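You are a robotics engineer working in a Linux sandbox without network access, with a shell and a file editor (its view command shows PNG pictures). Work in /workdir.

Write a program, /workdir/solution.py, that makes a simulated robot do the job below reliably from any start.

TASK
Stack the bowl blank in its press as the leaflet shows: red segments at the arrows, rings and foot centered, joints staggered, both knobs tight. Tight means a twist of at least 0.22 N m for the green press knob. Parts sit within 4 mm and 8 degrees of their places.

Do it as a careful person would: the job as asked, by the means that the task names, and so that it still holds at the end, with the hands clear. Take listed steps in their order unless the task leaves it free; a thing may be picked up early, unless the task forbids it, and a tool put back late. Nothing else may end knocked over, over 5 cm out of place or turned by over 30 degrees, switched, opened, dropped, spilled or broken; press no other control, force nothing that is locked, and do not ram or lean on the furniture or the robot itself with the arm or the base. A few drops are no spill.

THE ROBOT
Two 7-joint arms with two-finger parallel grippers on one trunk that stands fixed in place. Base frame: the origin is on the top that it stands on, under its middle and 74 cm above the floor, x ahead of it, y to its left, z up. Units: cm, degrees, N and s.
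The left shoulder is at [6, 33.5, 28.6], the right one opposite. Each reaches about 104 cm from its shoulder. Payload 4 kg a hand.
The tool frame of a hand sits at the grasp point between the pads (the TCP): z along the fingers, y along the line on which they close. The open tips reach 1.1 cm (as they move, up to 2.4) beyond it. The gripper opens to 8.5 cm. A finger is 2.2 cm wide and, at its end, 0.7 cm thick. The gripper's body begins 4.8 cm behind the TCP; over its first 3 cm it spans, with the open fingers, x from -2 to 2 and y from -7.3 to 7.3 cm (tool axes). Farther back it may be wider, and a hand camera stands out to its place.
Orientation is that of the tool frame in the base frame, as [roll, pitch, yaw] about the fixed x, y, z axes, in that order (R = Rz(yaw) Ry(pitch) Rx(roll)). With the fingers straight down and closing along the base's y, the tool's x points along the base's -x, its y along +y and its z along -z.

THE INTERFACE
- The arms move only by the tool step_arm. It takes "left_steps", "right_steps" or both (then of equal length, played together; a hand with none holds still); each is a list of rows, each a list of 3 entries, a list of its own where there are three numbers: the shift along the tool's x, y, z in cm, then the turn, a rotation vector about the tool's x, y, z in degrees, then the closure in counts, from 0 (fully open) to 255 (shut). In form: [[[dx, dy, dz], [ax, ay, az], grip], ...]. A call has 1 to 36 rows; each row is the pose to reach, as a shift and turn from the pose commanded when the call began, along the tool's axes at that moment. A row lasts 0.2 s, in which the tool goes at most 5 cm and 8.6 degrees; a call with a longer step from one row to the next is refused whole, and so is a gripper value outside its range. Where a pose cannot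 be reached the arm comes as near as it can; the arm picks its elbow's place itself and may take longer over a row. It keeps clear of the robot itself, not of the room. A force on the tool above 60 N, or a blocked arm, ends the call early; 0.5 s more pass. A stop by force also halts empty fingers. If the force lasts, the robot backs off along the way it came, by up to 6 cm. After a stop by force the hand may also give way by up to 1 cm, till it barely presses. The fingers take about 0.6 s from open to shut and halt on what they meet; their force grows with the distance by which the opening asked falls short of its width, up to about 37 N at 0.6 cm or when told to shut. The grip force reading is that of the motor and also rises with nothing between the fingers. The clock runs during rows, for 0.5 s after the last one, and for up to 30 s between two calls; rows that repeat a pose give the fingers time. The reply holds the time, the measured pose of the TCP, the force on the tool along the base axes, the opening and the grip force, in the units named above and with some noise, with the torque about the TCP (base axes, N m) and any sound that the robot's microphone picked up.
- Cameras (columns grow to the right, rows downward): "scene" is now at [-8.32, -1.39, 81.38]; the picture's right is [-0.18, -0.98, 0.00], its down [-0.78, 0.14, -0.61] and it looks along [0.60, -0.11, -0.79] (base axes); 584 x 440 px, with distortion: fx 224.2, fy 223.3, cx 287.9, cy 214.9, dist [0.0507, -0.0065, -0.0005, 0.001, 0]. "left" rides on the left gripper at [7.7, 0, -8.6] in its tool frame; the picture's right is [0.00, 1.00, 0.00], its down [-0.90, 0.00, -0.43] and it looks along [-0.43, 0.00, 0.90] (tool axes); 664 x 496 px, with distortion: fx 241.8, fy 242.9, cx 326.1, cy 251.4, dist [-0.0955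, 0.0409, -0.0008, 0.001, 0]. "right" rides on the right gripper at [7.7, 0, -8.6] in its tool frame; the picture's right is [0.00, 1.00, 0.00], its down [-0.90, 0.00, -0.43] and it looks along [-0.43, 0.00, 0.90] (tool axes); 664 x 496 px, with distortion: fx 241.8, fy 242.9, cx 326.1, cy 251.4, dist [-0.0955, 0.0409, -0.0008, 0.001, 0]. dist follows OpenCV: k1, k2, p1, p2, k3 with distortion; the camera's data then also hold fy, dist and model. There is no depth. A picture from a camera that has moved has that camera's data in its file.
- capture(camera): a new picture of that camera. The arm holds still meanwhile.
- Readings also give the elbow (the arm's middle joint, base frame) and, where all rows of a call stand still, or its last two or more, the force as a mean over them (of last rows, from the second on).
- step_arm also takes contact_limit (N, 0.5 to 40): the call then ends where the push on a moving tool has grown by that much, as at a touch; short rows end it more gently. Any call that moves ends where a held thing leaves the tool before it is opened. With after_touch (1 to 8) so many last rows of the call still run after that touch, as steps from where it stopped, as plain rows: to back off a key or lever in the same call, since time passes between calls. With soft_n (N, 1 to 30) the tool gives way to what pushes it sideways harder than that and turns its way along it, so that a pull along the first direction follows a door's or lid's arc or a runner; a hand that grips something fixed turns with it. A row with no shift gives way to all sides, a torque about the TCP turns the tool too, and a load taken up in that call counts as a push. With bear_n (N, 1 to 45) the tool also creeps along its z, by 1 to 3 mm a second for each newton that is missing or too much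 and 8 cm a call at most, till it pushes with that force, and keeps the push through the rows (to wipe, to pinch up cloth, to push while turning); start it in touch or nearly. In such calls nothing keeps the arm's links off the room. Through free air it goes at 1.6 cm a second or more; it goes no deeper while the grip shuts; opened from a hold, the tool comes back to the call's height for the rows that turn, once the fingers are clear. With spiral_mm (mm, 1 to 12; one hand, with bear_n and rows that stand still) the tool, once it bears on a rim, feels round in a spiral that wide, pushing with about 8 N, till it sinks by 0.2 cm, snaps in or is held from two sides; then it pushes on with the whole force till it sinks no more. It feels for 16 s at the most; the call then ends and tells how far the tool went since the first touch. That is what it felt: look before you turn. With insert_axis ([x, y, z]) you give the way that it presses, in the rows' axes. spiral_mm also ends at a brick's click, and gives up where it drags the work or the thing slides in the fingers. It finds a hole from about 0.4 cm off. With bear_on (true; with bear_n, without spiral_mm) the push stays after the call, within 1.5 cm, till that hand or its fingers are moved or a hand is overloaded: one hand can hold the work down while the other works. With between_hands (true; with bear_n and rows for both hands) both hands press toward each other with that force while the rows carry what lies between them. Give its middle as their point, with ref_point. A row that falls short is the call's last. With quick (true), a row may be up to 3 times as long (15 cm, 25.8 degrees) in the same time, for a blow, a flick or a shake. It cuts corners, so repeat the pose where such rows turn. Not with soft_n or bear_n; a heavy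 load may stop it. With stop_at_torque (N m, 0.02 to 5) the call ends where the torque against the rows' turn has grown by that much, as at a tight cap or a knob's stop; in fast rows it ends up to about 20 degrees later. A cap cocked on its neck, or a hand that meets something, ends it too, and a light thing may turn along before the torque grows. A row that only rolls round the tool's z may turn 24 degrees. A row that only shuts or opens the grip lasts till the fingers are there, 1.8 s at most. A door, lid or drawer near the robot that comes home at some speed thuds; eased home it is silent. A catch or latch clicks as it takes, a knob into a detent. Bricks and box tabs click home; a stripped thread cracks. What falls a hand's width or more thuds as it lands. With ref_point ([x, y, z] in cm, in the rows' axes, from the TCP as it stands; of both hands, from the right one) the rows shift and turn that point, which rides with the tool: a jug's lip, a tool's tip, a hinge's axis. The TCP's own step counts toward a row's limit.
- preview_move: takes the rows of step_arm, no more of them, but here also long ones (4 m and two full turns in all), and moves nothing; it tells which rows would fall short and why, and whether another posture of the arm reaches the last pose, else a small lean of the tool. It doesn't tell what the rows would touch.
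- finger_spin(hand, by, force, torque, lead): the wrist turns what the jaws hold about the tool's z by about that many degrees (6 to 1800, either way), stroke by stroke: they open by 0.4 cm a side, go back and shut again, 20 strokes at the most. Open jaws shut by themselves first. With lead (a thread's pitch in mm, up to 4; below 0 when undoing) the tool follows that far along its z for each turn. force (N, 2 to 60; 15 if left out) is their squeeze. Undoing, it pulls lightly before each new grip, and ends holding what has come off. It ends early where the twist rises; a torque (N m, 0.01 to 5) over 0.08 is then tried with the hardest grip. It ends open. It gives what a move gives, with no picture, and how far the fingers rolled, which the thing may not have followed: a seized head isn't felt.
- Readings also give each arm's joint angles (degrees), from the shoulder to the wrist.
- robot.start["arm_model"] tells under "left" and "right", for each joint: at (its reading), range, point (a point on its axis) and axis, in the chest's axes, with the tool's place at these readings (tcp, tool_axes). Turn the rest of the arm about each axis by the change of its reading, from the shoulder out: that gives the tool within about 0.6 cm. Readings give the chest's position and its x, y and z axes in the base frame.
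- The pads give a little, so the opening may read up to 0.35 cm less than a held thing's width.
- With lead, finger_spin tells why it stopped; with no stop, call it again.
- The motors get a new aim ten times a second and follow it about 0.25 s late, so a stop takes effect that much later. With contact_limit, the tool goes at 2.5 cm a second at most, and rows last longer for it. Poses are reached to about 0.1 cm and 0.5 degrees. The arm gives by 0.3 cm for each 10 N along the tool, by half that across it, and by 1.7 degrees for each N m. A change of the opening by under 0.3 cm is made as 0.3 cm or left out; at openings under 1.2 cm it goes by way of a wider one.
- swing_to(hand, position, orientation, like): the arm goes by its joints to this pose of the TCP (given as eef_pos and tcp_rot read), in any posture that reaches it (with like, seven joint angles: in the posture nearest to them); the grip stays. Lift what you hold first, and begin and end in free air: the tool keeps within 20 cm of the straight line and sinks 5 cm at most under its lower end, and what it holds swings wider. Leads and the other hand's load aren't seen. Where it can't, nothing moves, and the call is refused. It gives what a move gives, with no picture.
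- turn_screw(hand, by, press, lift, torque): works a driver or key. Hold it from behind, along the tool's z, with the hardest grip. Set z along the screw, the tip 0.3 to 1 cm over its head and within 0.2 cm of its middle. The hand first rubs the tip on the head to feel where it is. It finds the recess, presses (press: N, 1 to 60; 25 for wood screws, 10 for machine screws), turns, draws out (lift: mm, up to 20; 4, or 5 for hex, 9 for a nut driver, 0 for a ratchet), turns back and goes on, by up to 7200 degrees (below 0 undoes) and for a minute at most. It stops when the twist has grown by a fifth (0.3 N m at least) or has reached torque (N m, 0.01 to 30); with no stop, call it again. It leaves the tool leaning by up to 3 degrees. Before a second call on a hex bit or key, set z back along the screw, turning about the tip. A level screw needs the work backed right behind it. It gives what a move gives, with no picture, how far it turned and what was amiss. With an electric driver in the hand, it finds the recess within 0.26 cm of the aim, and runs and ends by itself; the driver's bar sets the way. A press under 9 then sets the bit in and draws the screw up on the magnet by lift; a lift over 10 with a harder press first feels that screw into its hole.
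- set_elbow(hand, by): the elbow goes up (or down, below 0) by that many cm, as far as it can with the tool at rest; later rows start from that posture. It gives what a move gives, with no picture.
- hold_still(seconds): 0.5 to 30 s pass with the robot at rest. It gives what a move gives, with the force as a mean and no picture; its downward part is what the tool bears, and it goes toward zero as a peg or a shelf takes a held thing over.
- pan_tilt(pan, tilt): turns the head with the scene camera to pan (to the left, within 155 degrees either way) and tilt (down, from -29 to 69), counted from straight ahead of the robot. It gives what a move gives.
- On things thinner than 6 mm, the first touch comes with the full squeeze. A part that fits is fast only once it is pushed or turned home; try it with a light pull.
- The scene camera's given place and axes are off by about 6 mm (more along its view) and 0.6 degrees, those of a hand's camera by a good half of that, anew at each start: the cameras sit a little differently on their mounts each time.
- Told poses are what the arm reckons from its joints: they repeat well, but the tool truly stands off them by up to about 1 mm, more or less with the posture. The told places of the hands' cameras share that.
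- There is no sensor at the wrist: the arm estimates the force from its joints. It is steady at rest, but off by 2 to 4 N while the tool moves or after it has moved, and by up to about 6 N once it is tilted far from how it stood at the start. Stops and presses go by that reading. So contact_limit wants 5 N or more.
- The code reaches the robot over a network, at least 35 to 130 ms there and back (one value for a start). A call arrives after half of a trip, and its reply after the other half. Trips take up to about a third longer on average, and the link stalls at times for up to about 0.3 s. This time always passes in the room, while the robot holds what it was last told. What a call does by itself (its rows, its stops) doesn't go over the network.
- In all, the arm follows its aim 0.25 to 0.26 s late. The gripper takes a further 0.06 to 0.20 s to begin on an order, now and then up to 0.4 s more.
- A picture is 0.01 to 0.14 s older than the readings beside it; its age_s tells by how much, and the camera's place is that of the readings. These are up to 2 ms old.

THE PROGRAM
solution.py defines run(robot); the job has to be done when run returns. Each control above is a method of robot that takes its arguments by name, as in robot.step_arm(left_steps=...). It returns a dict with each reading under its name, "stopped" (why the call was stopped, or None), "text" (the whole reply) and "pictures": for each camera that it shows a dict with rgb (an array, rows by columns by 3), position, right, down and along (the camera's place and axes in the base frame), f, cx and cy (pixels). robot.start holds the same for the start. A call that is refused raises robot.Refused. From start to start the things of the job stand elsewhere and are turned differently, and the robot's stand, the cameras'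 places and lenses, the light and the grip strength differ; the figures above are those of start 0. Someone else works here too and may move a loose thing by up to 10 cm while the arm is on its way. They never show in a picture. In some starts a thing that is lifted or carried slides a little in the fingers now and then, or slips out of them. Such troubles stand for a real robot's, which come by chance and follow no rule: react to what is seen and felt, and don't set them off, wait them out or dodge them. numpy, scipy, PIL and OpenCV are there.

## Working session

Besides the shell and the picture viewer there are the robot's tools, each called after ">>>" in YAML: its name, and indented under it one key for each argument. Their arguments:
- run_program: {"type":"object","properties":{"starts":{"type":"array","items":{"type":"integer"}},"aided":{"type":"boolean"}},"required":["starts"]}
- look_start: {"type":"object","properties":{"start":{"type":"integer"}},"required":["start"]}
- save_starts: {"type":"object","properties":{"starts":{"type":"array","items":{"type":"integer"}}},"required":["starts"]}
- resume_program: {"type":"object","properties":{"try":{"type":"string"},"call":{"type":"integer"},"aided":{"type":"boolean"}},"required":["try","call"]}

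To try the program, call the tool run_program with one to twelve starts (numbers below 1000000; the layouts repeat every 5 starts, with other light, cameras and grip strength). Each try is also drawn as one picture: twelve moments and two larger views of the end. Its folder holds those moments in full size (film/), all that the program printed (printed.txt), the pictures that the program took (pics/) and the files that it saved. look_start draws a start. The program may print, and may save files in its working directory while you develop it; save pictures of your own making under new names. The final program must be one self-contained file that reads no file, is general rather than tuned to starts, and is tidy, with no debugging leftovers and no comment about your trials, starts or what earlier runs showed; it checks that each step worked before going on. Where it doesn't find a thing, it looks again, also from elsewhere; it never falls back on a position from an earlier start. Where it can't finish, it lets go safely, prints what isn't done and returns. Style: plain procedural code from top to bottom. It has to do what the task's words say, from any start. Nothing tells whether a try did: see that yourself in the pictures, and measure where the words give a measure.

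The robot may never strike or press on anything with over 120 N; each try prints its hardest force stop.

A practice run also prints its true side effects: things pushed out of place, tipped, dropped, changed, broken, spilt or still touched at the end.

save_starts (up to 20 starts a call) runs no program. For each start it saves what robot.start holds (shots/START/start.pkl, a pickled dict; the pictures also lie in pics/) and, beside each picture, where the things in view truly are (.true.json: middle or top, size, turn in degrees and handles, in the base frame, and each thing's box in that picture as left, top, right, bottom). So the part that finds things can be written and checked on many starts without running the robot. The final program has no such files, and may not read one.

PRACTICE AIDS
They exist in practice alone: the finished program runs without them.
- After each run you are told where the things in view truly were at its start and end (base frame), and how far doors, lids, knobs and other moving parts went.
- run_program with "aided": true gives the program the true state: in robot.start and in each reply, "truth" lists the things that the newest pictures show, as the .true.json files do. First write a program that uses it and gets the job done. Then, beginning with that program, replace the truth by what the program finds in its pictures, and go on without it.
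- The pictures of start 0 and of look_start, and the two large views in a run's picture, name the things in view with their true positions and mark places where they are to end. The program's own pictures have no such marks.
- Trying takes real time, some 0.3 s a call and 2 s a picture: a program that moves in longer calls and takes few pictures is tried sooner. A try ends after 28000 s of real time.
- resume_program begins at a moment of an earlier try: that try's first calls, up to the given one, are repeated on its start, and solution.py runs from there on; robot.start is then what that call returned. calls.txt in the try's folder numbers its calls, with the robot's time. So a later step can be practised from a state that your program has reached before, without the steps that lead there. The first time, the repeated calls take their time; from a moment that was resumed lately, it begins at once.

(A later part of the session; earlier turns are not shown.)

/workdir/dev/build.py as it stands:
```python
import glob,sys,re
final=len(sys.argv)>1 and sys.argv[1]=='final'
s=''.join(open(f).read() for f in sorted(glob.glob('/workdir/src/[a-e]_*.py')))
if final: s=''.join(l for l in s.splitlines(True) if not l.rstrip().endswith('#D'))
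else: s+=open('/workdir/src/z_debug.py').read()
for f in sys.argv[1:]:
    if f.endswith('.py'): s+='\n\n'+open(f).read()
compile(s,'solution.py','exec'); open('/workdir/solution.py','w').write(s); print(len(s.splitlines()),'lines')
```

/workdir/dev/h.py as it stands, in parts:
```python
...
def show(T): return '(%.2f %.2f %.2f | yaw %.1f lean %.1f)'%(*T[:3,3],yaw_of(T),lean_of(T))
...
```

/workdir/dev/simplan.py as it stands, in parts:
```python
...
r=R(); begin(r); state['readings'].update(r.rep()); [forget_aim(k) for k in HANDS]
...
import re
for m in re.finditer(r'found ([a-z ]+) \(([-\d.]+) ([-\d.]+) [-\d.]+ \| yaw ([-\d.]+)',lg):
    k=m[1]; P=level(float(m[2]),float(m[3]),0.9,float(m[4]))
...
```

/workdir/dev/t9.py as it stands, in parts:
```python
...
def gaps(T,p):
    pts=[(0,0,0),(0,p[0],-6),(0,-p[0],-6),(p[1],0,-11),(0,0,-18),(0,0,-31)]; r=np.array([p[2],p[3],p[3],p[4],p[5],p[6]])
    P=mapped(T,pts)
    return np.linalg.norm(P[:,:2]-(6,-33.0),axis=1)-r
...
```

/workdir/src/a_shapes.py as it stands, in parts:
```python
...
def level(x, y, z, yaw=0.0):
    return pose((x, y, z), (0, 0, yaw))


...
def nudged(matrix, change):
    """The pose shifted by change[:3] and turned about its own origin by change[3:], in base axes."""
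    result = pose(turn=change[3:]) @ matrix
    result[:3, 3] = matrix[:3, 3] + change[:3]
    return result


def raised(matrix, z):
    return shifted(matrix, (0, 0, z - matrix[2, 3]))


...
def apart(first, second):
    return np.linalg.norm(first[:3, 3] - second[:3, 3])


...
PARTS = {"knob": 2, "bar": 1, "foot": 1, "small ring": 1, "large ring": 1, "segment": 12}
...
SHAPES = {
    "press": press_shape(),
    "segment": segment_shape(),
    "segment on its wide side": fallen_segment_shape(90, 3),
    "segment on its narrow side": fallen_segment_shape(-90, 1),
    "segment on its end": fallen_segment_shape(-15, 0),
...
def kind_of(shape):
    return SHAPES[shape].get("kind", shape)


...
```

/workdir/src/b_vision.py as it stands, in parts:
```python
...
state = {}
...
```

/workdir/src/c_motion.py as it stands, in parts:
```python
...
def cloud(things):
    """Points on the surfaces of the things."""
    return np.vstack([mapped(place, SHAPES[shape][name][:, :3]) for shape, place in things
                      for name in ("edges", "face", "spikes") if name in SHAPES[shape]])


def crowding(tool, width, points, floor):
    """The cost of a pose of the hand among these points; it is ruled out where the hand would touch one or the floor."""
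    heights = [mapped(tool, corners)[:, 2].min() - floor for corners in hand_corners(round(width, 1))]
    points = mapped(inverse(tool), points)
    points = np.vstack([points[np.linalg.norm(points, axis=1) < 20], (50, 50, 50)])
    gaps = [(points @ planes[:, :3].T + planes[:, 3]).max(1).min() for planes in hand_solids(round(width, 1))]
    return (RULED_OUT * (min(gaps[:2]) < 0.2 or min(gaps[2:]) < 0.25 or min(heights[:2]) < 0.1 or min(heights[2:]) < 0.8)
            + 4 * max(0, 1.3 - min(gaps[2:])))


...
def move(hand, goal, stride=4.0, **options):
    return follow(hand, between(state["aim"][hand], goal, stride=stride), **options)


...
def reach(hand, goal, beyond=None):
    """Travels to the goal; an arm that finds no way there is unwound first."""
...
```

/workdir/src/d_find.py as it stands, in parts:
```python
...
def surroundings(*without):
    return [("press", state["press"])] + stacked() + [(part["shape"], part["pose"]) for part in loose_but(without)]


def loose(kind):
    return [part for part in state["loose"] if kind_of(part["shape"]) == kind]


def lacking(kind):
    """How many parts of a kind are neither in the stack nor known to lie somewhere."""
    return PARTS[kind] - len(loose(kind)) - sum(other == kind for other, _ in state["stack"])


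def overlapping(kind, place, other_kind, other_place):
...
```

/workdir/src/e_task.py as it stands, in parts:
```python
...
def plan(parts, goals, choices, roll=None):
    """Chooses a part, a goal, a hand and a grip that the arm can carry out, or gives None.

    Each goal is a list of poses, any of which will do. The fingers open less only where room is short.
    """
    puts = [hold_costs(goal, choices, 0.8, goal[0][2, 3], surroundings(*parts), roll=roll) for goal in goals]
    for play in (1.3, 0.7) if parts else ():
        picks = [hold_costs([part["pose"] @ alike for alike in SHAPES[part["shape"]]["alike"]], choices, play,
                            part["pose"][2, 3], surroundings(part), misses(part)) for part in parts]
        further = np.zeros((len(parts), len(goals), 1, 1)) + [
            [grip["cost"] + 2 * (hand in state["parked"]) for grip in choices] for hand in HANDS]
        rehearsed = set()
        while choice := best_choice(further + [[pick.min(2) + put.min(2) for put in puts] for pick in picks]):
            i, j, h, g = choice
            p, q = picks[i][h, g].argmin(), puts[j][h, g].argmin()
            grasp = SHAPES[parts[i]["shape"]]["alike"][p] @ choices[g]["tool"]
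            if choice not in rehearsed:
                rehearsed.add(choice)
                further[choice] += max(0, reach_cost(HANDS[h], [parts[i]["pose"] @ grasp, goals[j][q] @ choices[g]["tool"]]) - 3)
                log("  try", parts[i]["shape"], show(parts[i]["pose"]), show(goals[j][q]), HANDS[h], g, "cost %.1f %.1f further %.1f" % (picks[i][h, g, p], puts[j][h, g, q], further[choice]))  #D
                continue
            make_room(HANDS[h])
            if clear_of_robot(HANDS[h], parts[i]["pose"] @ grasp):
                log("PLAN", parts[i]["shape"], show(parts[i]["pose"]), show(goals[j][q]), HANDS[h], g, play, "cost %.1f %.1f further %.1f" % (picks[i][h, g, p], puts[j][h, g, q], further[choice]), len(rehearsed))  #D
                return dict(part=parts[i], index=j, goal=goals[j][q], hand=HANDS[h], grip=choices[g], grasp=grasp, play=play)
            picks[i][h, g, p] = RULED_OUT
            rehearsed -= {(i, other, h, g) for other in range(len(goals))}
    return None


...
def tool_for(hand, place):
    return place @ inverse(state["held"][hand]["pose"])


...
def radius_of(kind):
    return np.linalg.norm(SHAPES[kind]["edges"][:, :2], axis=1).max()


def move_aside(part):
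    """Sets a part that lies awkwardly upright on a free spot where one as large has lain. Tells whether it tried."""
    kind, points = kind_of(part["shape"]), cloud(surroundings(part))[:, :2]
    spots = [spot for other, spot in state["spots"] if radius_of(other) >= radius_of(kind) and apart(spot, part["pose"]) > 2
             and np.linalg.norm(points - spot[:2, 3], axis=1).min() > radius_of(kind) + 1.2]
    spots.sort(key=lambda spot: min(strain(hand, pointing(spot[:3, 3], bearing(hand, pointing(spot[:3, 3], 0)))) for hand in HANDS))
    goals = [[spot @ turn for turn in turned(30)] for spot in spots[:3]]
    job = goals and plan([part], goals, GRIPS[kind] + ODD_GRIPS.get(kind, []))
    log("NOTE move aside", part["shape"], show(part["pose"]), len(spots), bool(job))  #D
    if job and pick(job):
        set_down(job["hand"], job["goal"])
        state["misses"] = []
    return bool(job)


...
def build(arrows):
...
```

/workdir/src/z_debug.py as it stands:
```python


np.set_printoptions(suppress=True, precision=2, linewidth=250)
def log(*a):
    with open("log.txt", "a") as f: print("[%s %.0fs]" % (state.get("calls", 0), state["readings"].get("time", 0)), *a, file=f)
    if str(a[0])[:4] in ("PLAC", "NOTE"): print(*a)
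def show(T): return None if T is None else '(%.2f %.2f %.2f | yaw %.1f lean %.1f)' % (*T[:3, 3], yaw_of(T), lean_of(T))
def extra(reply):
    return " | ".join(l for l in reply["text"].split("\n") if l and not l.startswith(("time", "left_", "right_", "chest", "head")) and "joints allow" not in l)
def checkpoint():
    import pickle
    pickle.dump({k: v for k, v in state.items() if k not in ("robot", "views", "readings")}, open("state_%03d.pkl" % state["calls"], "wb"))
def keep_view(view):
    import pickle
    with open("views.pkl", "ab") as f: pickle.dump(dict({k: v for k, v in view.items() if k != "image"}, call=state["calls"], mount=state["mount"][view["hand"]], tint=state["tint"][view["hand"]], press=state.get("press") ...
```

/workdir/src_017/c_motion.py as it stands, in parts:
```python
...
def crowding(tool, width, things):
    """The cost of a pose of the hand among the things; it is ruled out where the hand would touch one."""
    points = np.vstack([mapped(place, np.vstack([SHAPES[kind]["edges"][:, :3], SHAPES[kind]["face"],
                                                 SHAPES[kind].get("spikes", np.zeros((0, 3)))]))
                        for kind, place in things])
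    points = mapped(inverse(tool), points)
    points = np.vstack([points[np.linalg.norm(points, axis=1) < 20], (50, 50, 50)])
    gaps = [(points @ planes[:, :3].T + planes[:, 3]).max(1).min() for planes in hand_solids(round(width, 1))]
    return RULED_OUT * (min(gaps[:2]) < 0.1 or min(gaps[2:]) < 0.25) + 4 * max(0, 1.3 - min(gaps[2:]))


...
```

```bash
cd /workdir && python3 - <<'EOF'
p='src/c_motion.py'; s=open(p).read()
s=s.replace("min(gaps[:2]) < 0.2 or","min(gaps[:2]) < 0.1 or")
open(p,'w').write(s)
p='src/e_task.py'; s=open(p).read()
s=s.replace('''["alike"]], choices, play,
''','''["alike"]], choices, play + 0.3,
''')
open(p,'w').write(s)
p='dev/simplan.py'; s=open(p).read()
a=s.index("for m in re.finditer")
s=s[:a]+'''COL={'red':(0.6,-0.28,4.7),'dark':(0.27,-0.2,4.6),'pale':(0.04,-0.08,5.4)}
for m in re.finditer(r'found ([a-z ]+) \\(([-\\d.]+) ([-\\d.]+) [-\\d.]+ \\| yaw ([-\\d.]+)',lg):
    k=m[1]; c=COL.get(k.split()[0],(0,0,0)); k='segment' if 'segment' in k else k; P=level(float(m[2]),float(m[3]),0.9,float(m[4]))
    if lacking(k) and abs(P[1,3]-8)>2 and not any(overlapping(k,P,*th) for th in surroundings()): state['loose'].append(dict(shape=k,pose=P,colour=np.array(c)+rng.normal(0,.01,3),share=1))
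state['spots']=[(p['shape'],p['pose']) for p in state['loose']]
print({k:lacking(k) for k in PARTS if lacking(k)})
if seed:
    for part in rng.choice(state['loose'],5):
        for _ in range(50):
            P=nudged(part['pose'],np.r_[rng.uniform(-7,7,2),0,0,0,rng.uniform(-180,180) if seed>100 else rng.uniform(-10,10)])
            if np.linalg.norm(cloud([(part['shape'],P)])[:,None,:2]-cloud(surroundings(part))[None,:,:2],axis=2).min()>0.6 and not any(overlapping(part['shape'],P,*th) for th in surroundings(part)) and np.hypot(P[0,3]-6,P[1,3]+33)>10.5: part['pose']=P; break
    if seed>200:
        for part,sh in zip(rng.choice(loose('segment'),3,replace=False),[k for k in SHAPES if k.startswith('segment ')]): part['shape']=sh
h.survey=lambda k:None
def sight(hand,part): return part['pose']
h.sight_loose=sight; h.holding=lambda hand:True
last={}
_pick=pick
def pk(job): last['part']=job['part']; return _pick(job)
h.pick=pk
_sd=set_down
def sd(hand,place):
    _sd(hand,place); state['loose'].append(dict(last['part'],shape=kind_of(last['part']['shape']),pose=place))
h.set_down=sd
def dl(hand,seat):
    g=tool_for(hand,state['press']@seat)
    if not reach(hand,raised(g,21),g): print('NOT REACHED')
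    move(hand,g)
    if not quiet: print('      ',r.q[hand].round())
    return True
h.deliver=dl; h.seated=lambda *a:True; h.run_down=lambda *a:None; h.clamp=lambda:None; h.checkpoint=lambda:None; h.show=show
_cw=clear_the_way
def cw(parts):
    keep=state['loose']; _cw(parts)
    if not state['loose']: raise RuntimeError('no way: '+str([(p['shape'],show(p['pose'])) for p in parts]))
h.clear_the_way=cw
t0=time.time()
try: build(np.array([30,150,270]))
except RuntimeError as e: print('FAIL',e)
w=np.array(r.worst); print(n,seed,'worst',w[:,0].max().round(1),'lowest elbow',w[:,1].min().round(1),'placed',len(state['stack']),'t',round(time.time()-t0))
'''
open(p,'w').write(s)
EOF
cd dev && python3 simplan.py 1 0 | grep -v "  try\|  travel" | cut -c1-170
```

```text
{}
PLAN segment (27.71 -11.50 0.90 | yaw 136.1 lean 0.0) (42.84 9.78 2.10 | yaw 72.0 lean 0.0) left 6 1.3 cost 0.3 2.3 further 0.5 2
       [ 45.  32.  11. 129.  20.   1. -39.]
PLAN segment (22.77 -25.61 0.90 | yaw 135.3 lean 0.0) (34.34 2.13 2.10 | yaw -168.0 lean 0.0) left 1 1.3 cost 0.2 1.1 further 0.6 2
       [ 24.  34. -18. 128. -32.   5.  72.]
PLAN segment (32.27 -25.43 0.90 | yaw -47.2 lean 0.0) (45.22 -1.40 2.10 | yaw -48.0 lean 0.0) left 5 1.3 cost 0.3 0.1 further 0.0 1
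       [ 15.  55. -18.  80. -16.  59. 121.]
PLAN segment (18.13 -20.89 0.90 | yaw 138.3 lean 0.0) (47.26 4.87 2.10 | yaw 12.0 lean 0.0) left 1 1.3 cost 0.6 1.1 further 0.5 3
       [  48.   53.   12.   75.    3.   68. -143.]
PLAN segment (32.40 -16.20 0.90 | yaw 138.2 lean 0.0) (38.76 -2.78 2.10 | yaw -108.0 lean 0.0) left 3 1.3 cost 0.3 0.2 further 1.5 1
       [ 45.  42.  -4.  97.   4.  41. -33.]
PLAN segment (27.46 -30.30 0.90 | yaw 131.4 lean 0.0) (36.38 8.40 2.10 | yaw 132.0 lean 0.0) left 0 1.3 cost 0.7 0.2 further 0.0 1
       [ 15.  43.  -5. 107. -30.  50. 143.]
PLAN segment (37.02 -20.84 0.90 | yaw 138.3 lean 0.0) (35.90 -0.92 2.10 | yaw -138.0 lean 0.0) right 4 1.3 cost 2.9 2.7 further 16.7 5
       [  74.   51.    4.   95.   36.   61. -144.]
PLAN segment (22.86 -35.01 0.90 | yaw -42.5 lean 0.0) (45.70 7.92 2.10 | yaw 42.0 lean 0.0) right 9 1.3 cost 2.1 2.9 further 8.8 8
       [  70.   62.   10.   66.   29.   71. -126.]
PLAN segment (13.49 -25.61 0.90 | yaw -48.7 lean 0.0) (42.17 -2.96 2.10 | yaw -78.0 lean 0.0) left 5 1.3 cost 2.7 1.1 further 27.9 11
       [ 29.  59.  -7.  67. -15.  76. 141.]
PLAN segment (18.06 -30.27 0.90 | yaw -41.2 lean 0.0) (34.52 5.54 2.10 | yaw 162.0 lean 0.0) left 6 1.3 cost 2.5 0.2 further 0.5 2
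       [  65.   41.   13.  105.   10.   47. -134.]
PLAN segment (22.98 -16.22 0.90 | yaw -44.6 lean 0.0) (47.08 1.46 2.10 | yaw -18.0 lean 0.0) left 2 1.3 cost 0.1 0.0 further 1.0 1
       [  49.   47.   11.   86.    2.   51. -115.]
PLAN segment (27.66 -20.88 0.90 | yaw -46.8 lean 0.0) (39.43 9.96 2.10 | yaw 102.0 lean 0.0) left 6 1.3 cost 0.3 0.1 further 0.5 1
       [ 65.  34.  23. 127.  23.  12. -81.]
PLAN large ring (67.87 14.56 0.90 | yaw 16.4 lean 0.0) (40.80 3.50 4.30 | yaw 87.0 lean 0.0) left 2 1.3 cost 0.0 0.0 further 0.0 1
       [ 44.  31.   8. 119.   4.  22. -38.]
PLAN small ring (56.18 25.68 0.90 | yaw 25.4 lean 0.0) (40.80 3.50 6.10 | yaw 72.0 lean 0.0) left 2 1.3 cost 0.0 0.0 further 0.0 1
       [ 40.  30.   4. 116.   2.  25. -21.]
PLAN foot (19.91 -6.63 0.90 | yaw 3.4 lean 0.0) (40.80 3.50 7.90 | yaw -18.0 lean 0.0) left 0 1.3 cost 0.0 0.0 further 0.0 1
       [ 45.  28.   3. 111.   5.  32. -29.]
PLAN bar (72.20 29.66 0.90 | yaw 136.2 lean 0.0) (40.80 3.50 10.70 | yaw 42.0 lean 0.0) left 0 1.3 cost 0.1 0.1 further 0.0 1
       [  76.   36.   29.  102.   12.   49. -102.]
PLAN knob (7.66 -19.00 0.90 | yaw 44.3 lean 0.0) (32.25 -4.20 13.00 | yaw 42.0 lean 0.0) left 0 1.3 cost 2.1 0.9 further 0.0 1
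       [ 68.  29.  19.  98. -12.  54. -86.]
PLAN knob (13.06 -13.48 0.90 | yaw 45.1 lean 0.0) (49.35 11.20 13.00 | yaw 42.0 lean 0.0) left 0 1.3 cost 0.0 0.5 further 0.0 1
       [ 41.  33.  23.  92. -15.  58. -56.]
1 0 worst 27.2 lowest elbow 48.2 placed 18 t 86
```

```bash
cd /workdir/dev && (for a in "0 201" "2 203" "4 105"; do python3 simplan.py $a q 2>&1 | cut -c1-150; done > /tmp/a.txt & for a in "1 202" "3 104" "3 6"; do python3 simplan.py $a q 2>&1 | cut -c1-150; done > /tmp/b.txt; wait); cat /tmp/a.txt /tmp/b.txt
```

```text
{}
NOTE move aside segment on its end (37.25 -20.99 0.90 | yaw 138.7 lean 0.0) 3 True
NOTE set down segment (32.41 -25.49 0.90 | yaw 13.1 lean 0.0)
NOTE move aside segment on its narrow side (18.31 -30.38 0.90 | yaw -40.8 lean 0.0) 3 True
NOTE set down segment (71.67 29.45 0.90 | yaw -134.7 lean 0.0)
NOTE move aside segment on its wide side (22.97 -35.05 0.90 | yaw -42.1 lean 0.0) 3 True
NOTE set down segment (37.25 -20.99 0.90 | yaw 138.7 lean 0.0)
NOTE move aside segment (27.10 -17.31 0.90 | yaw -70.1 lean 0.0) 13 True
NOTE set down segment (27.77 -20.89 0.90 | yaw -46.8 lean 0.0)
0 201 worst 12.5 lowest elbow 46.7 placed 18 t 120
{}
NOTE move aside segment on its wide side (23.51 -26.88 0.90 | yaw 134.3 lean 0.0) 1 True
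NOTE set down segment (37.82 -22.20 0.90 | yaw -133.0 lean 0.0)
NOTE move aside segment on its end (17.06 -25.20 0.90 | yaw 65.7 lean 0.0) 1 False
NOTE move aside segment on its narrow side (23.37 -36.53 0.90 | yaw -43.7 lean 0.0) 1 True
NOTE set down segment (23.51 -26.88 0.90 | yaw -45.7 lean 0.0)
NOTE move aside segment on its end (17.06 -25.20 0.90 | yaw 65.7 lean 0.0) 1 False
NOTE move aside segment (19.03 -22.04 0.90 | yaw 137.6 lean 0.0) 1 True
NOTE set down segment (23.37 -36.53 0.90 | yaw 166.3 lean 0.0)
NOTE move aside segment on its end (17.06 -25.20 0.90 | yaw 65.7 lean 0.0) 1 True
NOTE set down segment (19.03 -22.04 0.90 | yaw 17.6 lean 0.0)
NOTE no route right
SWING right [ 23.  28. -81. 107.  25. 115. 175.]
NOTE swing right [-11.57  20.96   6.35  74.39  -2.28  84.77   2.71] 
2 203 worst 101.5 lowest elbow 42.1 placed 18 t 115
{}
NOTE move aside segment (32.48 -16.23 0.90 | yaw 138.2 lean 0.0) 6 True
NOTE set down segment (27.78 -11.52 0.90 | yaw -164.0 lean 0.0)
4 105 worst 14.4 lowest elbow 47.2 placed 18 t 86
{}
NOTE move aside segment on its wide side (22.98 -16.22 0.90 | yaw -44.6 lean 0.0) 2 False
NOTE move aside segment on its end (32.40 -16.20 0.90 | yaw 138.2 lean 0.0) 2 True
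NOTE set down segment (67.87 14.56 0.90 | yaw 76.4 lean 0.0)
NOTE move aside segment on its wide side (22.98 -16.22 0.90 | yaw -44.6 lean 0.0) 1 False
NOTE move aside segment on its narrow side (32.27 -33.24 0.90 | yaw -160.6 lean 0.0) 1 True
NOTE set down segment (27.46 -30.30 0.90 | yaw -48.6 lean 0.0)
NOTE move aside segment on its wide side (22.98 -16.22 0.90 | yaw -44.6 lean 0.0) 0 False
NOTE move aside segment (27.71 -11.50 0.90 | yaw 136.1 lean 0.0) 0 False
NOTE move aside segment (18.13 -20.89 0.90 | yaw 138.3 lean 0.0) 0 False
FAIL no way: [('segment on its wide side', '(22.98 -16.22 0.90 | yaw -44.6 lean 0.0)')]
1 202 worst 12.1 lowest elbow 50.1 placed 0 t 22
{'knob': 2, 'bar': 1}
FAIL no way: []
3 104 worst 29.0 lowest elbow 46.8 placed 15 t 73
{'knob': 2, 'bar': 1}
FAIL no way: []
3 6 worst 6.8 lowest elbow 46.6 placed 15 t 64
```

```bash
cd /workdir && python3 - <<'EOF'
p='src/e_task.py'; s=open(p).read()
s=s.replace('''    spots = [spot for other, spot in state["spots"] if radius_of(other) >= radius_of(kind) and apart(spot, part["pose"]) > 2
             and np.linalg.norm(points - spot[:2, 3], axis=1).min() > radius_of(kind) + 1.2]
''','''    spots = [spot for other, spot in state["spots"]
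             if radius_of(other) >= radius_of(kind) and (part["shape"] != kind or apart(spot, part["pose"]) > 2)
             and np.linalg.norm(points - spot[:2, 3], axis=1).min() > radius_of(kind) + 1.2]
''')
open(p,'w').write(s)
EOF
python3 dev/build.py && cp -r src src_019
```

```text
1613 lines
```

>>> run_program:
  starts: [18,19,20,21,22,23]

```text
start 18: the program ran to its end; ended at 1013 s after 533 calls; force stops 0; side effects: none; picture: runs/019_start18/film.png
truly, at the start (base frame, cm): bowl press middle [42.7, 3.2, 7.1], turned 40.0 degrees; red segment middle [23.1, -25.6, 2.0], turned 135.0 degrees; pale segment middle [23.0, -35.0, 2.0], turned -42.0 degrees; dark segment middle [18.4, -20.9, 2.0], turned 139.0 degrees; pale segment middle [37.2, -20.8, 2.0], turned 138.0 degrees; red segment middle [27.9, -11.5, 2.0], turned 136.0 degrees; pale segment middle [27.8, -20.9, 2.0], turned -47.0 degrees; dark segment middle [27.7, -30.3, 2.0], turned 131.0 degrees; pale segment middle [13.6, -25.7, 2.0], turned -49.0 degrees; red segment middle [32.5, -25.5, 2.0], turned -47.0 degrees; pale segment middle [23.1, -16.2, 2.0], turned -44.0 degrees; dark segment middle [32.5, -16.1, 2.0], turned 138.0 degrees; pale segment middle [18.3, -30.3, 2.0], turned -41.0 degrees; large glued ring middle [67.2, 15.2, 1.8], turned 38.0 degrees; small glued ring middle [57.2, 27.8, 1.8], turned 48.0 degrees; bowl foot middle [20.2, -6.7, 2.3], turned 45.0 degrees
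truly, at the end (base frame, cm): bowl press middle [42.7, 3.4, 7.1], turned 39.0 degrees; red segment middle [36.2, 2.4, 3.2], turned -171.0 degrees; pale segment middle [37.6, -0.7, 3.2], turned -141.0 degrees; dark segment middle [49.3, 4.4, 3.2], turned 10.0 degrees; pale segment middle [36.6, 5.8, 3.2], turned 159.0 degrees; dark segment middle [38.5, 8.6, 3.2], turned 129.0 degrees; red segment middle [46.9, -1.7, 3.2], turned -51.0 degrees; pale segment middle [48.9, 1.0, 3.2], turned -21.0 degrees; dark segment middle [40.4, -2.7, 3.2], turned -111.0 degrees; pale segment middle [43.7, -3.0, 3.2], turned -81.0 degrees; large glued ring middle [42.8, 3.4, 5.2], turned 24.0 degrees; small glued ring middle [42.7, 3.4, 7.0], turned 39.0 degrees; bowl foot middle [42.8, 3.4, 9.3], turned 43.0 degrees; press bar middle [42.7, 3.4, 11.8], turned -141.0 degrees; green press knob middle [33.8, -3.8, 14.4], turned -49.0 degrees; green press knob middle [51.6, 10.7, 14.4], turned -139.0 degrees
PLACED segment 0.84 error [ 0.1  -0.07 -0.02 -0.03  0.14 -0.33]
PLACED segment 1.00 error [ 0.04  0.03  0.    0.32 -0.1  -0.01]
PLACED segment 0.97 error [ 0.08 -0.03  0.    0.07 -0.12 -0.87]
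PLACED segment 0.98 error [-0.02  0.05 -0.01 -0.03 -0.24  1.62]
PLACED segment 0.90 error [ 0.   -0.02 -0.01 -0.45  0.16  0.91]
PLACED segment 0.89 error [-0.1  -0.03  0.1  -0.42  0.31 -0.42]
PLACED segment 1.00 error [ 0.02  0.02  0.02  0.01  0.01 -0.12]
PLACED segment 1.00 error [ 0.05  0.03  0.02 -0.01  0.03  0.27]
PLACED segment 1.00 error [-0.01  0.04  0.03  0.   -0.04 -0.25]
PLACED segment 1.00 error [ 0.    0.01  0.07 -0.03  0.14 -0.39]
PLACED segment 1.00 error [ 0.05 -0.06  0.04  0.08  0.12 -0.11]
PLACED segment 1.00 error [ 0.03  0.04  0.01 -0.08 -0.1  -0.37]
PLACED large ring 0.94 error [ 0.05  0.02  0.08 -0.22 -0.07  0.47]
NOTE slid small ring 0.99 [ 0.11  0.12 -0.08] [-0.01 -0.31  0.17]
PLACED small ring 1.00 error [ 0.03 -0.05  0.04 -0.03  0.11 -0.42]
PLACED foot 0.92 error [ 0.04 -0.01  0.02  0.12 -0.16 -0.  ]
PLACED bar 0.99 error [-0.01 -0.01 -0.    0.14 -0.21  0.21]
The blank is stacked and both knobs are tight.
NOTE travel short left cost 1.4

start 19: the program ran to its end; ended at 1123 s after 621 calls; force stops 0; side effects: none; picture: runs/019_start19/film.png
truly, at the start (base frame, cm): bowl press middle [42.7, 3.6, 7.1], turned 43.0 degrees; red segment middle [23.1, -25.6, 2.0], turned 135.0 degrees; pale segment middle [23.0, -35.0, 2.0], turned -42.0 degrees; dark segment middle [18.4, -20.9, 2.0], turned 139.0 degrees; pale segment middle [37.2, -20.8, 2.0], turned 138.0 degrees; red segment middle [27.9, -11.4, 2.0], turned 136.0 degrees; pale segment middle [27.8, -20.9, 2.0], turned -47.0 degrees; dark segment middle [27.7, -30.3, 2.0], turned 131.0 degrees; pale segment middle [13.7, -25.7, 2.0], turned -49.0 degrees; red segment middle [32.5, -25.5, 2.0], turned -47.0 degrees; pale segment middle [23.1, -16.2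, 2.0], turned -44.0 degrees; dark segment middle [32.5, -16.1, 2.0], turned 138.0 degrees; pale segment middle [18.3, -30.3, 2.0], turned -41.0 degrees; large glued ring middle [66.8, 14.3, 1.8], turned 45.0 degrees; small glued ring middle [55.4, 25.7, 1.8], turned 55.0 degrees; bowl foot middle [20.2, -6.7, 2.3], turned 45.0 degrees
truly, at the end (base frame, cm): bowl press middle [42.8, 4.2, 7.1], turned 43.0 degrees; red segment middle [36.4, 2.7, 3.2], turned -167.0 degrees; pale segment middle [38.0, -0.2, 3.2], turned -137.0 degrees; dark segment middle [49.2, 5.7, 3.2], turned 13.0 degrees; red segment middle [44.8, 10.5, 3.2], turned 73.0 degrees; pale segment middle [41.3, 10.7, 3.2], turned 103.0 degrees; dark segment middle [38.4, 9.0, 3.2], turned 133.0 degrees; pale segment middle [44.3, -2.2, 3.2], turned -77.0 degrees; red segment middle [47.4, -0.6, 3.2], turned -47.0 degrees; pale segment middle [36.6, 6.1, 3.2], turned 163.0 degrees; dark segment middle [40.9, -2.0, 3.2], turned -107.0 degrees; pale segment middle [49.1, 2.3, 3.2], turned -17.0 degrees; large glued ring middle [42.8, 4.3, 5.2], turned 28.0 degrees; small glued ring middle [42.8, 4.2, 7.0], turned 73.0 degrees; bowl foot middle [42.9, 4.2, 9.3], turned 48.0 degrees; press bar middle [42.9, 4.3, 11.8], turned 43.0 degrees
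PLACED segment 0.80 error [ 0.04 -0.03 -0.03 -0.11  0.19  0.56]
PLACED segment 0.91 error [-0.07  0.01 -0.    0.49 -0.01  0.43]
PLACED segment 0.89 error [ 0.05 -0.07 -0.01  0.23 -0.06 -0.72]
PLACED segment 0.89 error [-0.03 -0.03 -0.1   0.53 -0.01  0.72]
PLACED segment 0.88 error [ 0.15 -0.03 -0.02  0.87 -0.22 -0.33]
PLACED segment 0.97 error [ 0.1  -0.02 -0.03  0.02  0.12 -0.15]
PLACED segment 1.00 error [-0.05  0.02 -0.01  0.06 -0.01  0.28]
PLACED segment 1.00 error [ 0.04  0.02  0.02 -0.03  0.05 -0.15]
PLACED segment 1.00 error [ 0.   -0.    0.02 -0.03 -0.    0.2 ]
PLACED segment 1.00 error [ 0.   -0.01  0.03 -0.02  0.04  0.22]
PLACED segment 1.00 error [-0.    0.01  0.01  0.01 -0.06  0.2 ]
PLACED segment 1.00 error [ 0.05 -0.02  0.02  0.05  0.01  0.18]
PLACED large ring 0.96 error [-0.   -0.    0.06  0.02 -0.34  0.03]
PLACED small ring 0.97 error [-0.   -0.05  0.05 -0.07 -0.29 -0.36]
PLACED foot 0.95 error [ 0.07 -0.05 -0.02 -0.11 -0.   -0.  ]
NOTE slid bar 1.00 [-0.12  0.03  0.11] [ 0.02 -0.14  0.03]
PLACED bar 1.00 error [-0.   -0.06  0.02 -0.05 -0.52  0.18]
The blank is stacked and both knobs are tight.

start 20: the program ran to its end; ended at 1141 s after 622 calls; force stops 0; side effects: none; picture: runs/019_start20/film.png
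truly, at the start (base frame, cm): bowl press middle [41.1, 3.7, 7.1], turned 48.0 degrees; red segment middle [23.1, -25.6, 2.0], turned 135.0 degrees; pale segment middle [23.0, -35.0, 2.0], turned -42.0 degrees; dark segment middle [18.4, -20.9, 2.0], turned 139.0 degrees; pale segment middle [37.2, -20.8, 2.0], turned 138.0 degrees; red segment middle [27.9, -11.5, 2.0], turned 136.0 degrees; pale segment middle [27.8, -20.9, 2.0], turned -47.0 degrees; dark segment middle [27.7, -30.3, 2.0], turned 131.0 degrees; pale segment middle [13.6, -25.7, 2.0], turned -49.0 degrees; red segment middle [32.5, -25.5, 2.0], turned -47.0 degrees; pale segment middle [23.1, -16.2, 2.0], turned -44.0 degrees; dark segment middle [32.5, -16.1, 2.0], turned 138.0 degrees; pale segment middle [18.3, -30.3, 2.0], turned -41.0 degrees; large glued ring middle [67.0, 13.2, 1.8], turned 42.0 degrees; small glued ring middle [56.3, 25.3, 1.8], turned 52.0 degrees; bowl foot middle [20.2, -6.7, 2.3], turned 45.0 degrees
truly, at the end (base frame, cm): bowl press middle [41.1, 3.8, 7.1], turned 45.0 degrees; red segment middle [34.7, 2.1, 3.2], turned -165.0 degrees; pale segment middle [36.4, -0.8, 3.2], turned -134.0 degrees; dark segment middle [47.4, 5.6, 3.2], turned 15.0 degrees; pale segment middle [42.9, -2.6, 3.2], turned -75.0 degrees; dark segment middle [36.4, 8.5, 3.2], turned 135.0 degrees; red segment middle [45.8, -0.8, 3.2], turned -45.0 degrees; pale segment middle [34.7, 5.5, 3.2], turned 165.0 degrees; dark segment middle [39.4, -2.5, 3.2], turned -105.0 degrees; pale segment middle [47.4, 2.1, 3.2], turned -14.0 degrees; large glued ring middle [41.1, 3.9, 5.2], turned 0.0 degrees; small glued ring middle [41.1, 3.9, 7.0], turned 45.0 degrees; bowl foot middle [41.0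, 3.8, 9.3], turned 57.0 degrees; press bar middle [41.1, 3.9, 11.8], turned 45.0 degrees; green press knob middle [49.2, 12.0, 14.4], turned -70.0 degrees; green press knob middle [33.0, -4.3, 14.4], turned 61.0 degrees
NOTE put failed segment (0, 0)
NOTE put failed segment (-0.1, 0)
PLACED segment 0.82 error [-0.03  0.02 -0.    0.06  0.36  0.64]
PLACED segment 0.84 error [ 0.1  -0.05 -0.01  0.23 -0.03  0.09]
PLACED segment 1.00 error [ 0.12 -0.04 -0.03  0.02  0.16  0.22]
PLACED segment 0.96 error [-0.03 -0.06 -0.02  0.46 -0.01  1.74]
PLACED segment 0.79 error [ 0.06 -0.02 -0.01  0.66  0.19 -0.43]
PLACED segment 0.97 error [ 0.01  0.02  0.02 -0.03  0.09 -0.21]
PLACED segment 1.00 error [ 0.01  0.02  0.03 -0.01 -0.01 -0.16]
PLACED segment 1.00 error [-0.04  0.01  0.05 -0.06 -0.11 -0.25]
PLACED segment 1.00 error [-0.06  0.04  0.09 -0.11  0.04 -0.08]
PLACED segment 1.00 error [-0.01  0.    0.06 -0.04 -0.01  0.21]
NOTE slid segment 0.97 [-0.11 -0.03  0.15] [-0.08  0.48 -0.02]
PLACED segment 1.00 error [ 0.01  0.01  0.08  0.03 -0.06 -0.11]
PLACED segment 1.00 error [ 0.03 -0.08  0.07  0.08  0.03 -0.13]
PLACED large ring 0.95 error [ 0.09 -0.    0.03 -0.02 -0.21  0.24]
PLACED small ring 0.96 error [-0.   -0.01  0.06 -0.26  0.13 -0.54]
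PLACED foot 0.95 error [ 0.02 -0.04 -0.04 -0.1  -0.18 -0.  ]
PLACED bar 0.94 error [ 0.03  0.06  0.07 -0.2   0.17 -0.01]
NOTE slid knob 0.96 [-0.03 -0.01  0.17] [-0.09  0.31 -0.  ]
NOTE slid knob 0.95 [ 0.   -0.01 -0.22] [-0.27  0.21  0.1 ]
The blank is stacked and both knobs are tight.

start 21: the program ran to its end; ended at 1212 s after 617 calls; force stops 0; side effects: none; picture: runs/019_start21/film.png
truly, at the start (base frame, cm): bowl press middle [40.8, 3.5, 7.1], turned 42.0 degrees; red segment middle [23.0, -25.6, 2.0], turned 135.0 degrees; pale segment middle [22.9, -35.0, 2.0], turned -42.0 degrees; dark segment middle [18.3, -20.9, 2.0], turned 139.0 degrees; pale segment middle [37.1, -20.8, 2.0], turned 138.0 degrees; red segment middle [27.8, -11.4, 2.0], turned 136.0 degrees; pale segment middle [27.7, -20.8, 2.0], turned -47.0 degrees; dark segment middle [27.6, -30.2, 2.0], turned 131.0 degrees; pale segment middle [13.6, -25.6, 2.0], turned -49.0 degrees; red segment middle [32.4, -25.5, 2.0], turned -47.0 degrees; pale segment middle [23.0, -16.2, 2.0], turned -44.0 degrees; dark segment middle [32.5, -16.1, 2.0], turned 138.0 degrees; pale segment middle [18.2, -30.3, 2.0], turned -41.0 degrees; large glued ring middle [67.8, 14.5, 1.8], turned 47.0 degrees; small glued ring middle [56.2, 25.6, 1.8], turned 57.0 degrees; bowl foot middle [20.1, -6.7, 2.3], turned 45.0 degrees
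truly, at the end (base frame, cm): bowl press middle [41.5, 3.3, 7.1], turned 37.0 degrees; red segment middle [35.0, 2.5, 3.2], turned -174.0 degrees; pale segment middle [46.8, 7.2, 3.2], turned 36.0 degrees; dark segment middle [48.1, 4.1, 3.2], turned 6.0 degrees; pale segment middle [36.2, -0.7, 3.2], turned -144.0 degrees; red segment middle [44.1, 9.3, 3.2], turned 66.0 degrees; pale segment middle [40.8, 9.8, 3.2], turned 96.0 degrees; dark segment middle [37.6, 8.6, 3.2], turned 126.0 degrees; pale segment middle [42.3, -3.3, 3.2], turned -83.0 degrees; red segment middle [45.5, -2.1, 3.2], turned -53.0 degrees; pale segment middle [35.4, 5.9, 3.2], turned 157.0 degrees; dark segment middle [38.9, -2.8, 3.2], turned -114.0 degrees; pale segment middle [47.6, 0.7, 3.2], turned -23.0 degrees; large glued ring middle [41.5, 3.4, 5.2], turned 52.0 degrees; small glued ring middle [41.5, 3.3, 7.0], turned 66.0 degrees; bowl foot middle [41.5, 3.3, 9.3], turned 73.0 degrees
PLACED segment 0.84 error [ 0.06 -0.09 -0.02  0.05  0.31  0.46]
NOTE slid segment 1.00 [-0.35 -0.02 -0.09] [-0.03 -0.17  0.01]
PLACED segment 0.98 error [-0.   -0.08 -0.    0.27  0.04 -0.15]
PLACED segment 0.98 error [ 0.06 -0.08  0.09  0.22 -0.11  0.26]
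PLACED segment 0.98 error [-0.    0.05  0.04 -0.31 -0.05  0.84]
PLACED segment 0.76 error [ 0.07 -0.06  0.04  0.42  0.27 -0.67]
NOTE not there segment (27.58 -30.43 0.90 | yaw 132.1 lean 0.0)
PLACED segment 0.96 error [ 0.04  0.02 -0.01  0.21 -0.2   0.42]
PLACED segment 1.00 error [ 0.01 -0.05  0.02  0.   -0.01 -0.49]
PLACED segment 1.00 error [-0.01  0.03 -0.01 -0.02 -0.07  0.14]
PLACED segment 1.00 error [ 0.03  0.    0.04 -0.02  0.03  0.09]
PLACED segment 1.00 error [ 0.04 -0.04  0.13  0.05 -0.24  0.02]
PLACED segment 1.00 error [ 0.01 -0.01  0.11 -0.15  0.26 -0.33]
NOTE slid segment 1.00 [-0.32 -0.04  0.73] [-0.04 -8.82 -0.  ]
NOTE put failed segment (0, 0)
NOTE put failed segment (-0.1, 0)
NOTE put failed segment (0.1, 0)
NOTE put failed segment (0, 0.1)
NOTE put failed segment (0, -0.1)
NOTE set down segment (23.08 -16.10 0.90 | yaw -44.2 lean 0.0)
PLACED segment 1.00 error [-0.06  0.    0.11 -0.7   0.15  0.29]
NOTE slid large ring 0.99 [ 0.09  0.03 -0.17] [ 0.06 -0.05 -0.11]
PLACED large ring 0.95 error [ 0.02  0.05  0.07 -0.16 -0.07  0.17]
NOTE slid small ring 0.99 [ 0.1  -0.07 -0.15] [-0.1  -0.23 -0.09]
PLACED small ring 1.00 error [-0.01 -0.06  0.08 -0.09  0.05 -0.16]
PLACED foot 0.89 error [ 0.01 -0.01  0.   -0.06 -0.01  0.  ]
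NOTE slid bar 0.98 [-0.11  0.02  0.2 ] [ 0.04  0.04 -0.09]
NOTE put failed bar (0, 0)
NOTE put failed bar (-0.1, 0)
NOTE put failed bar (0.1, 0)
NOTE put failed bar (0, 0.1)
PLACED bar 0.95 error [ 0.07 -0.07  0.06 -0.05  0.1  -0.1 ]
NOTE slid knob 0.90 [-0.02  0.02 -0.22] [0.04 0.13 0.03]
NOTE slid knob 0.99 [ 0.13  0.01 -0.16] [-0.24  1.13  0.06]
NOTE press again (41.46 3.30 -0.00 | yaw 37.4 lean 0.1) 1.00
The blank is stacked and both knobs are tight.

start 22: the program ran to its end; ended at 1147 s after 599 calls; force stops 0; side effects: none; picture: runs/019_start22/film.png
truly, at the start (base frame, cm): bowl press middle [43.6, 1.6, 7.1], turned 43.0 degrees; red segment middle [23.7, -26.7, 2.0], turned 134.0 degrees; pale segment middle [23.4, -36.1, 2.0], turned -44.0 degrees; dark segment middle [19.1, -22.0, 2.0], turned 138.0 degrees; pale segment middle [37.9, -22.3, 2.0], turned 137.0 degrees; red segment middle [28.8, -12.7, 2.0], turned 135.0 degrees; pale segment middle [28.5, -22.1, 2.0], turned -48.0 degrees; dark segment middle [28.2, -31.5, 2.0], turned 130.0 degrees; pale segment middle [14.3, -26.6, 2.0], turned -50.0 degrees; red segment middle [33.1, -26.9, 2.0], turned -48.0 degrees; pale segment middle [23.9, -17.3, 2.0], turned -46.0 degrees; dark segment middle [33.4, -17.5, 2.0], turned 137.0 degrees; pale segment middle [18.8, -31.4, 2.0], turned -42.0 degrees; large glued ring middle [66.5, 18.0, 1.8], turned 38.0 degrees; small glued ring middle [56.5, 30.6, 1.8], turned 48.0 degrees; bowl foot middle [21.2, -7.8, 2.3], turned 44.0 degrees
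truly, at the end (base frame, cm): bowl press middle [43.5, 1.7, 7.1], turned 43.0 degrees; red segment middle [37.1, 0.2, 3.2], turned -167.0 degrees; dark segment middle [49.9, 3.2, 3.2], turned 13.0 degrees; pale segment middle [38.6, -2.8, 3.2], turned -137.0 degrees; pale segment middle [37.2, 3.6, 3.2], turned 163.0 degrees; dark segment middle [39.0, 6.6, 3.2], turned 133.0 degrees; red segment middle [47.9, -3.2, 3.2], turned -47.0 degrees; pale segment middle [44.9, -4.7, 3.2], turned -77.0 degrees; dark segment middle [41.6, -4.5, 3.2], turned -107.0 degrees; pale segment middle [49.8, -0.2, 3.2], turned -17.0 degrees; large glued ring middle [43.5, 1.7, 5.2], turned 58.0 degrees; small glued ring middle [43.5, 1.7, 7.0], turned 43.0 degrees; bowl foot middle [43.5, 1.7, 9.3], turned 49.0 degrees; press bar middle [43.5, 1.7, 11.8], turned -137.0 degrees; green press knob middle [35.1, -6.1, 14.4], turned -58.0 degrees; green press knob middle [51.9, 9.6, 14.4], turned -17.0 degrees
NOTE swing right [-10.4  21.5   6.5  73.6  -2.5  85.    1.9] 
PLACED segment 0.96 error [-0.04 -0.06 -0.02 -0.06  0.22  0.47]
PLACED segment 1.00 error [ 0.1  -0.01  0.    0.16 -0.02 -0.09]
PLACED segment 0.93 error [-0.02  0.02 -0.03  0.32  0.14 -0.04]
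PLACED segment 0.87 error [ 0.05 -0.06  0.02  0.67  0.45  0.33]
PLACED segment 1.00 error [ 0.1   0.03  0.03 -0.48 -0.18  0.34]
PLACED segment 1.00 error [-0.01 -0.03 -0.02 -0.02 -0.   -0.19]
PLACED segment 1.00 error [-0.03 -0.06  0.13 -0.12 -0.13  0.33]
NOTE put failed segment (0, 0)
PLACED segment 1.00 error [ 0.    0.    0.02  0.03  0.02 -0.15]
NOTE no route right
PLACED segment 1.00 error [ 0.02  0.07  0.11  0.06 -0.1  -0.25]
PLACED segment 1.00 error [ 0.02 -0.05  0.1   0.32 -0.13 -0.19]
PLACED segment 1.00 error [-0.03 -0.05  0.05  0.04  0.09  0.38]
PLACED segment 1.00 error [-0.02 -0.01  0.08 -0.1   0.03 -0.01]
NOTE not there large ring (66.51 18.01 0.90 | yaw 8.3 lean 0.0)
NOTE slid large ring 0.99 [ 0.08  0.03 -0.13] [ 0.08 -0.45 -0.3 ]
PLACED large ring 0.94 error [-0.01  0.02  0.06 -0.04  0.12  0.45]
PLACED small ring 0.95 error [ 0.04 -0.    0.1   0.21 -0.16  0.36]
PLACED foot 0.97 error [ 0.03 -0.   -0.04  0.16 -0.01 -0.  ]
PLACED bar 0.92 error [ 0.01  0.04  0.06 -0.23 -0.19  0.18]
NOTE put failed knob (0, 0)
NOTE put failed knob (0, 0)
The blank is stacked and both knobs are tight.
NOTE travel short left cost 1.4

start 23: the program ran to its end; ended at 1317 s after 680 calls; force stops 0; side effects: none; picture: runs/019_start23/film.png
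truly, at the start (base frame, cm): bowl press middle [42.7, 3.2, 7.1], turned 40.0 degrees; red segment middle [23.1, -25.6, 2.0], turned 135.0 degrees; pale segment middle [23.0, -35.0, 2.0], turned -42.0 degrees; dark segment middle [18.4, -20.9, 2.0], turned 139.0 degrees; pale segment middle [37.2, -20.8, 2.0], turned 138.0 degrees; red segment middle [27.9, -11.5, 2.0], turned 136.0 degrees; pale segment middle [27.8, -20.9, 2.0], turned -47.0 degrees; dark segment middle [27.7, -30.3, 2.0], turned 131.0 degrees; pale segment middle [13.6, -25.7, 2.0], turned -49.0 degrees; red segment middle [32.5, -25.5, 2.0], turned -47.0 degrees; pale segment middle [23.1, -16.2, 2.0], turned -44.0 degrees; dark segment middle [32.5, -16.1, 2.0], turned 138.0 degrees; pale segment middle [18.3, -30.3, 2.0], turned -41.0 degrees; large glued ring middle [67.2, 15.2, 1.8], turned 38.0 degrees; small glued ring middle [57.2, 27.8, 1.8], turned 48.0 degrees; bowl foot middle [20.2, -6.7, 2.3], turned 45.0 degrees
truly, at the end (base frame, cm): bowl press middle [42.7, 3.3, 7.1], turned 40.0 degrees; red segment middle [36.2, 2.2, 3.2], turned -170.0 degrees; pale segment middle [37.6, -1.0, 3.2], turned -140.0 degrees; dark segment middle [49.1, 4.5, 3.2], turned 10.0 degrees; red segment middle [44.9, 9.6, 3.2], turned 70.0 degrees; pale segment middle [36.5, 5.6, 3.2], turned 160.0 degrees; dark segment middle [38.4, 8.4, 3.2], turned 130.0 degrees; pale segment middle [41.5, 9.8, 3.2], turned 100.0 degrees; red segment middle [46.9, -1.8, 3.2], turned -50.0 degrees; pale segment middle [48.8, 1.1, 3.2], turned -20.0 degrees; dark segment middle [40.3, -2.8, 3.2], turned -110.0 degrees; pale segment middle [43.8, -3.1, 3.2], turned -80.0 degrees; large glued ring middle [42.6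, 3.3, 5.2], turned 25.0 degrees; small glued ring middle [42.6, 3.4, 7.0], turned 40.0 degrees; bowl foot middle [42.7, 3.4, 9.3], turned 61.0 degrees; press bar middle [42.6, 3.4, 11.8], turned -140.0 degrees
PLACED segment 0.82 error [ 0.03  0.02 -0.09 -0.04 -0.14  0.01]
NOTE not there segment (22.76 -25.71 0.90 | yaw 135.7 lean 0.0)
PLACED segment 0.87 error [ 0.05 -0.   -0.01  0.15 -0.12 -0.07]
NOTE move aside segment (25.39 -27.45 0.90 | yaw 137.1 lean 0.0) 3 True
NOTE set down segment (27.68 -11.61 0.90 | yaw -164.2 lean 0.0)
PLACED segment 0.78 error [ 0.05  0.   -0.05  0.26  0.06 -0.16]
NOTE grasp failed segment
PLACED segment 0.94 error [-0.05 -0.09 -0.03 -0.5  -0.26 -0.04]
PLACED segment 0.98 error [ 0.04  0.02 -0.03 -0.3   0.17  0.4 ]
NOTE slid segment 0.95 [-0.13 -0.11 -0.73] [-0.04  0.2  -0.06]
NOTE slid segment 1.00 [ 0.14  0.08 -0.17] [0.04 0.03 0.07]
NOTE put failed segment (0, 0)
NOTE put failed segment (-0.1, 0)
NOTE put failed segment (0.1, 0)
NOTE put failed segment (0, 0.1)
NOTE put failed segment (0, -0.1)
NOTE set down segment (27.34 -30.39 0.00 | yaw 132.2 lean 0.0)
PLACED segment 0.93 error [ 0.03  0.01  0.08  0.02  0.03 -0.02]
PLACED segment 1.00 error [-0.05 -0.1   0.12  0.15  0.09 -0.5 ]
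NOTE put failed segment (0, 0)
PLACED segment 1.00 error [-0.02  0.    0.06  0.04  0.01  0.38]
PLACED segment 1.00 error [-0.01  0.03  0.   -0.01 -0.05 -0.22]
PLACED segment 1.00 error [-0.06  0.   -0.03  0.03 -0.   -0.15]
NOTE slid segment 0.93 [-0.08  0.01  0.33] [-0.02  0.32  0.  ]
PLACED segment 1.00 error [ 0.01 -0.   -0.01 -0.11  0.04  0.02]
PLACED segment 1.00 error [ 0.   -0.01  0.    0.01  0.   -0.22]
PLACED large ring 0.98 error [-0.03 -0.02  0.09  0.07 -0.15  0.18]
PLACED small ring 0.99 error [-0.    0.02  0.1  -0.06 -0.1   0.05]
PLACED foot 0.96 error [ 0.1  -0.   -0.01  0.29  0.14 -0.  ]
PLACED bar 0.99 error [-0.06 -0.03  0.04  0.47 -0.08 -0.14]
NOTE slid knob 0.93 [0.03 0.02 0.33] [-0.02  0.16  0.  ]
The blank is stacked and both knobs are tight.
NOTE travel short left cost 0.2
```

```bash
cd /workdir && cat > dev/tw.py <<'EOF'
import re,sys
for n in sys.argv[1:]:
    print('==',n); out=[]
    for l in open(f'/workdir/runs/{n}/log.txt'):
        m=re.search(r'   twist (\S+) T (\S+) lag (\S+) w (\S+) ?(STOP)?',l)
        if m: out.append('%s:%d/%.1f%s%s'%(m[1],round(100*float(m[2])),float(m[3]),'/w'+m[4] if abs(float(m[4]))>0.07 else '','!' if m[5] else ''))
        elif '] tighten' in l: print('  ',idle,len(out),' '.join(out[-9:]),'=>',l.split()[-1][:5]); out=[]
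        elif '] idle' in l: v=[float(x) for x in l[l.index('idle')+6:].strip(' ]\n').split()]; m=sum(v)/len(v); idle='z%s idle %.2f±%.2f'%(z,m,(sum((x-m)**2 for x in v)/(len(v)-1))**.5)
        elif 'knob seen' in l: z=l.split()[6]
EOF
python3 dev/tw.py 019_start18 019_start19 019_start20 019_start21 019_start22 019_start23
```

```text
== 019_start18
   z12.97 idle 0.13±0.06 7 2:33/1.3 5:49/1.1 8:44/0.9 11:28/1.1 14:66/1.3 16:69/1.6 20:65/1.3 => 19.79
   z12.96 idle 0.05±0.05 3 2:66/0.7 5:67/0.8 8:71/0.7 => 7.901
== 019_start19
   z12.87 idle 0.03±0.04 16 50:53/0.6 62:68/0.8 65:20/0.8 68:18/0.8 71:59/0.8 74:45/0.8 77:44/0.9 80:76/1.1 83:79/1.0 => 83.0
   z12.97 idle 0.07±0.07 14 17:53/0.7 20:51/0.7 23:48/0.7 26:43/0.8 29:-2/0.9 32:4/0.9 35:31/0.7 47:70/0.8 50:80/0.9 => 49.89
   z12.95 idle 0.01±0.05 61 12:-5/0.0! 13:14/0.0! 13:-15/0.0! 13:-6/0.0/w0.10! 14:-15/0.0/w0.10! 14:-5/0.0/w0.10! 14:-9/0.0/w0.10! 15:-23/0.0/w0.10! 16:2/0.0/w0.13! => 15.58
== 019_start20
   z12.99 idle -0.15±0.05 22 104:34/0.5 107:44/0.5 110:9/0.7 113:41/0.8 116:43/0.8 119:43/0.6 122:52/0.9 125:60/1.1 127:99/1.7/w0.08 => 127.1
   z12.89 idle -0.16±0.06 36 37:-12/0.0/w0.08! 37:15/0.0/w0.08! 38:-9/0.0/w0.08! 39:-8/0.0/w0.08! 39:20/0.0/w0.08! 39:23/0.0/w0.08! 39:-21/0.0/w0.08! 39:3/0.0/w0.08! 40:-10/0.0/w0.11! => 39.99
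   z12.92 idle -0.13±0.07 15 5:13/0.0! 5:-26/0.0/w0.08! 6:18/0.0/w0.08! 6:2/0.0/w0.08! 6:-7/0.0/w0.08! 7:-14/0.0/w0.08! 7:-30/0.0/w0.08! 7:-7/0.0/w0.08! 8:-7/0.0/w0.11! => 7.700
== 019_start21
   z13.01 idle 0.01±0.05 12 21:4/0.3 33:-20/0.2 45:-17/0.2 57:0/0.2 69:13/0.3 81:15/0.3 92:-4/0.6 104:35/0.5 115:94/2.0 => 114.8
   z12.94 idle -0.18±0.07 2 2:78/1.3 5:63/1.1 => 5.200
== 019_start22
   z12.95 idle -0.01±0.04 8 2:18/1.1 5:21/0.8 8:23/1.1 20:53/1.2 23:48/1.2 26:55/1.4 29:70/1.4/w0.08 32:81/1.1/w0.08 => 31.89
   z12.99 idle -0.09±0.04 8 2:50/1.0 5:77/0.7 8:46/0.7 11:67/0.7 14:45/0.9 17:32/0.9 20:73/0.7/w0.08 23:67/0.9/w0.08 => 22.70
== 019_start23
   z12.96 idle 0.03±0.04 14 44:39/0.7 56:41/0.7 59:46/1.0 62:46/1.0 65:33/1.1 68:64/1.2/w0.11 71:57/1.2/w0.11 74:68/1.2/w0.11 77:64/1.2/w0.14 => 76.70
   z12.98 idle 0.02±0.04 17 26:54/0.4 29:50/0.8 32:32/0.6 35:40/0.5 38:63/0.7 41:57/0.6 44:52/0.6 47:55/0.7 50:45/0.6/w0.14 => 49.90
   z12.93 idle 0.02±0.06 2 2:57/1.0 5:60/1.1/w0.14 => 4.599
```

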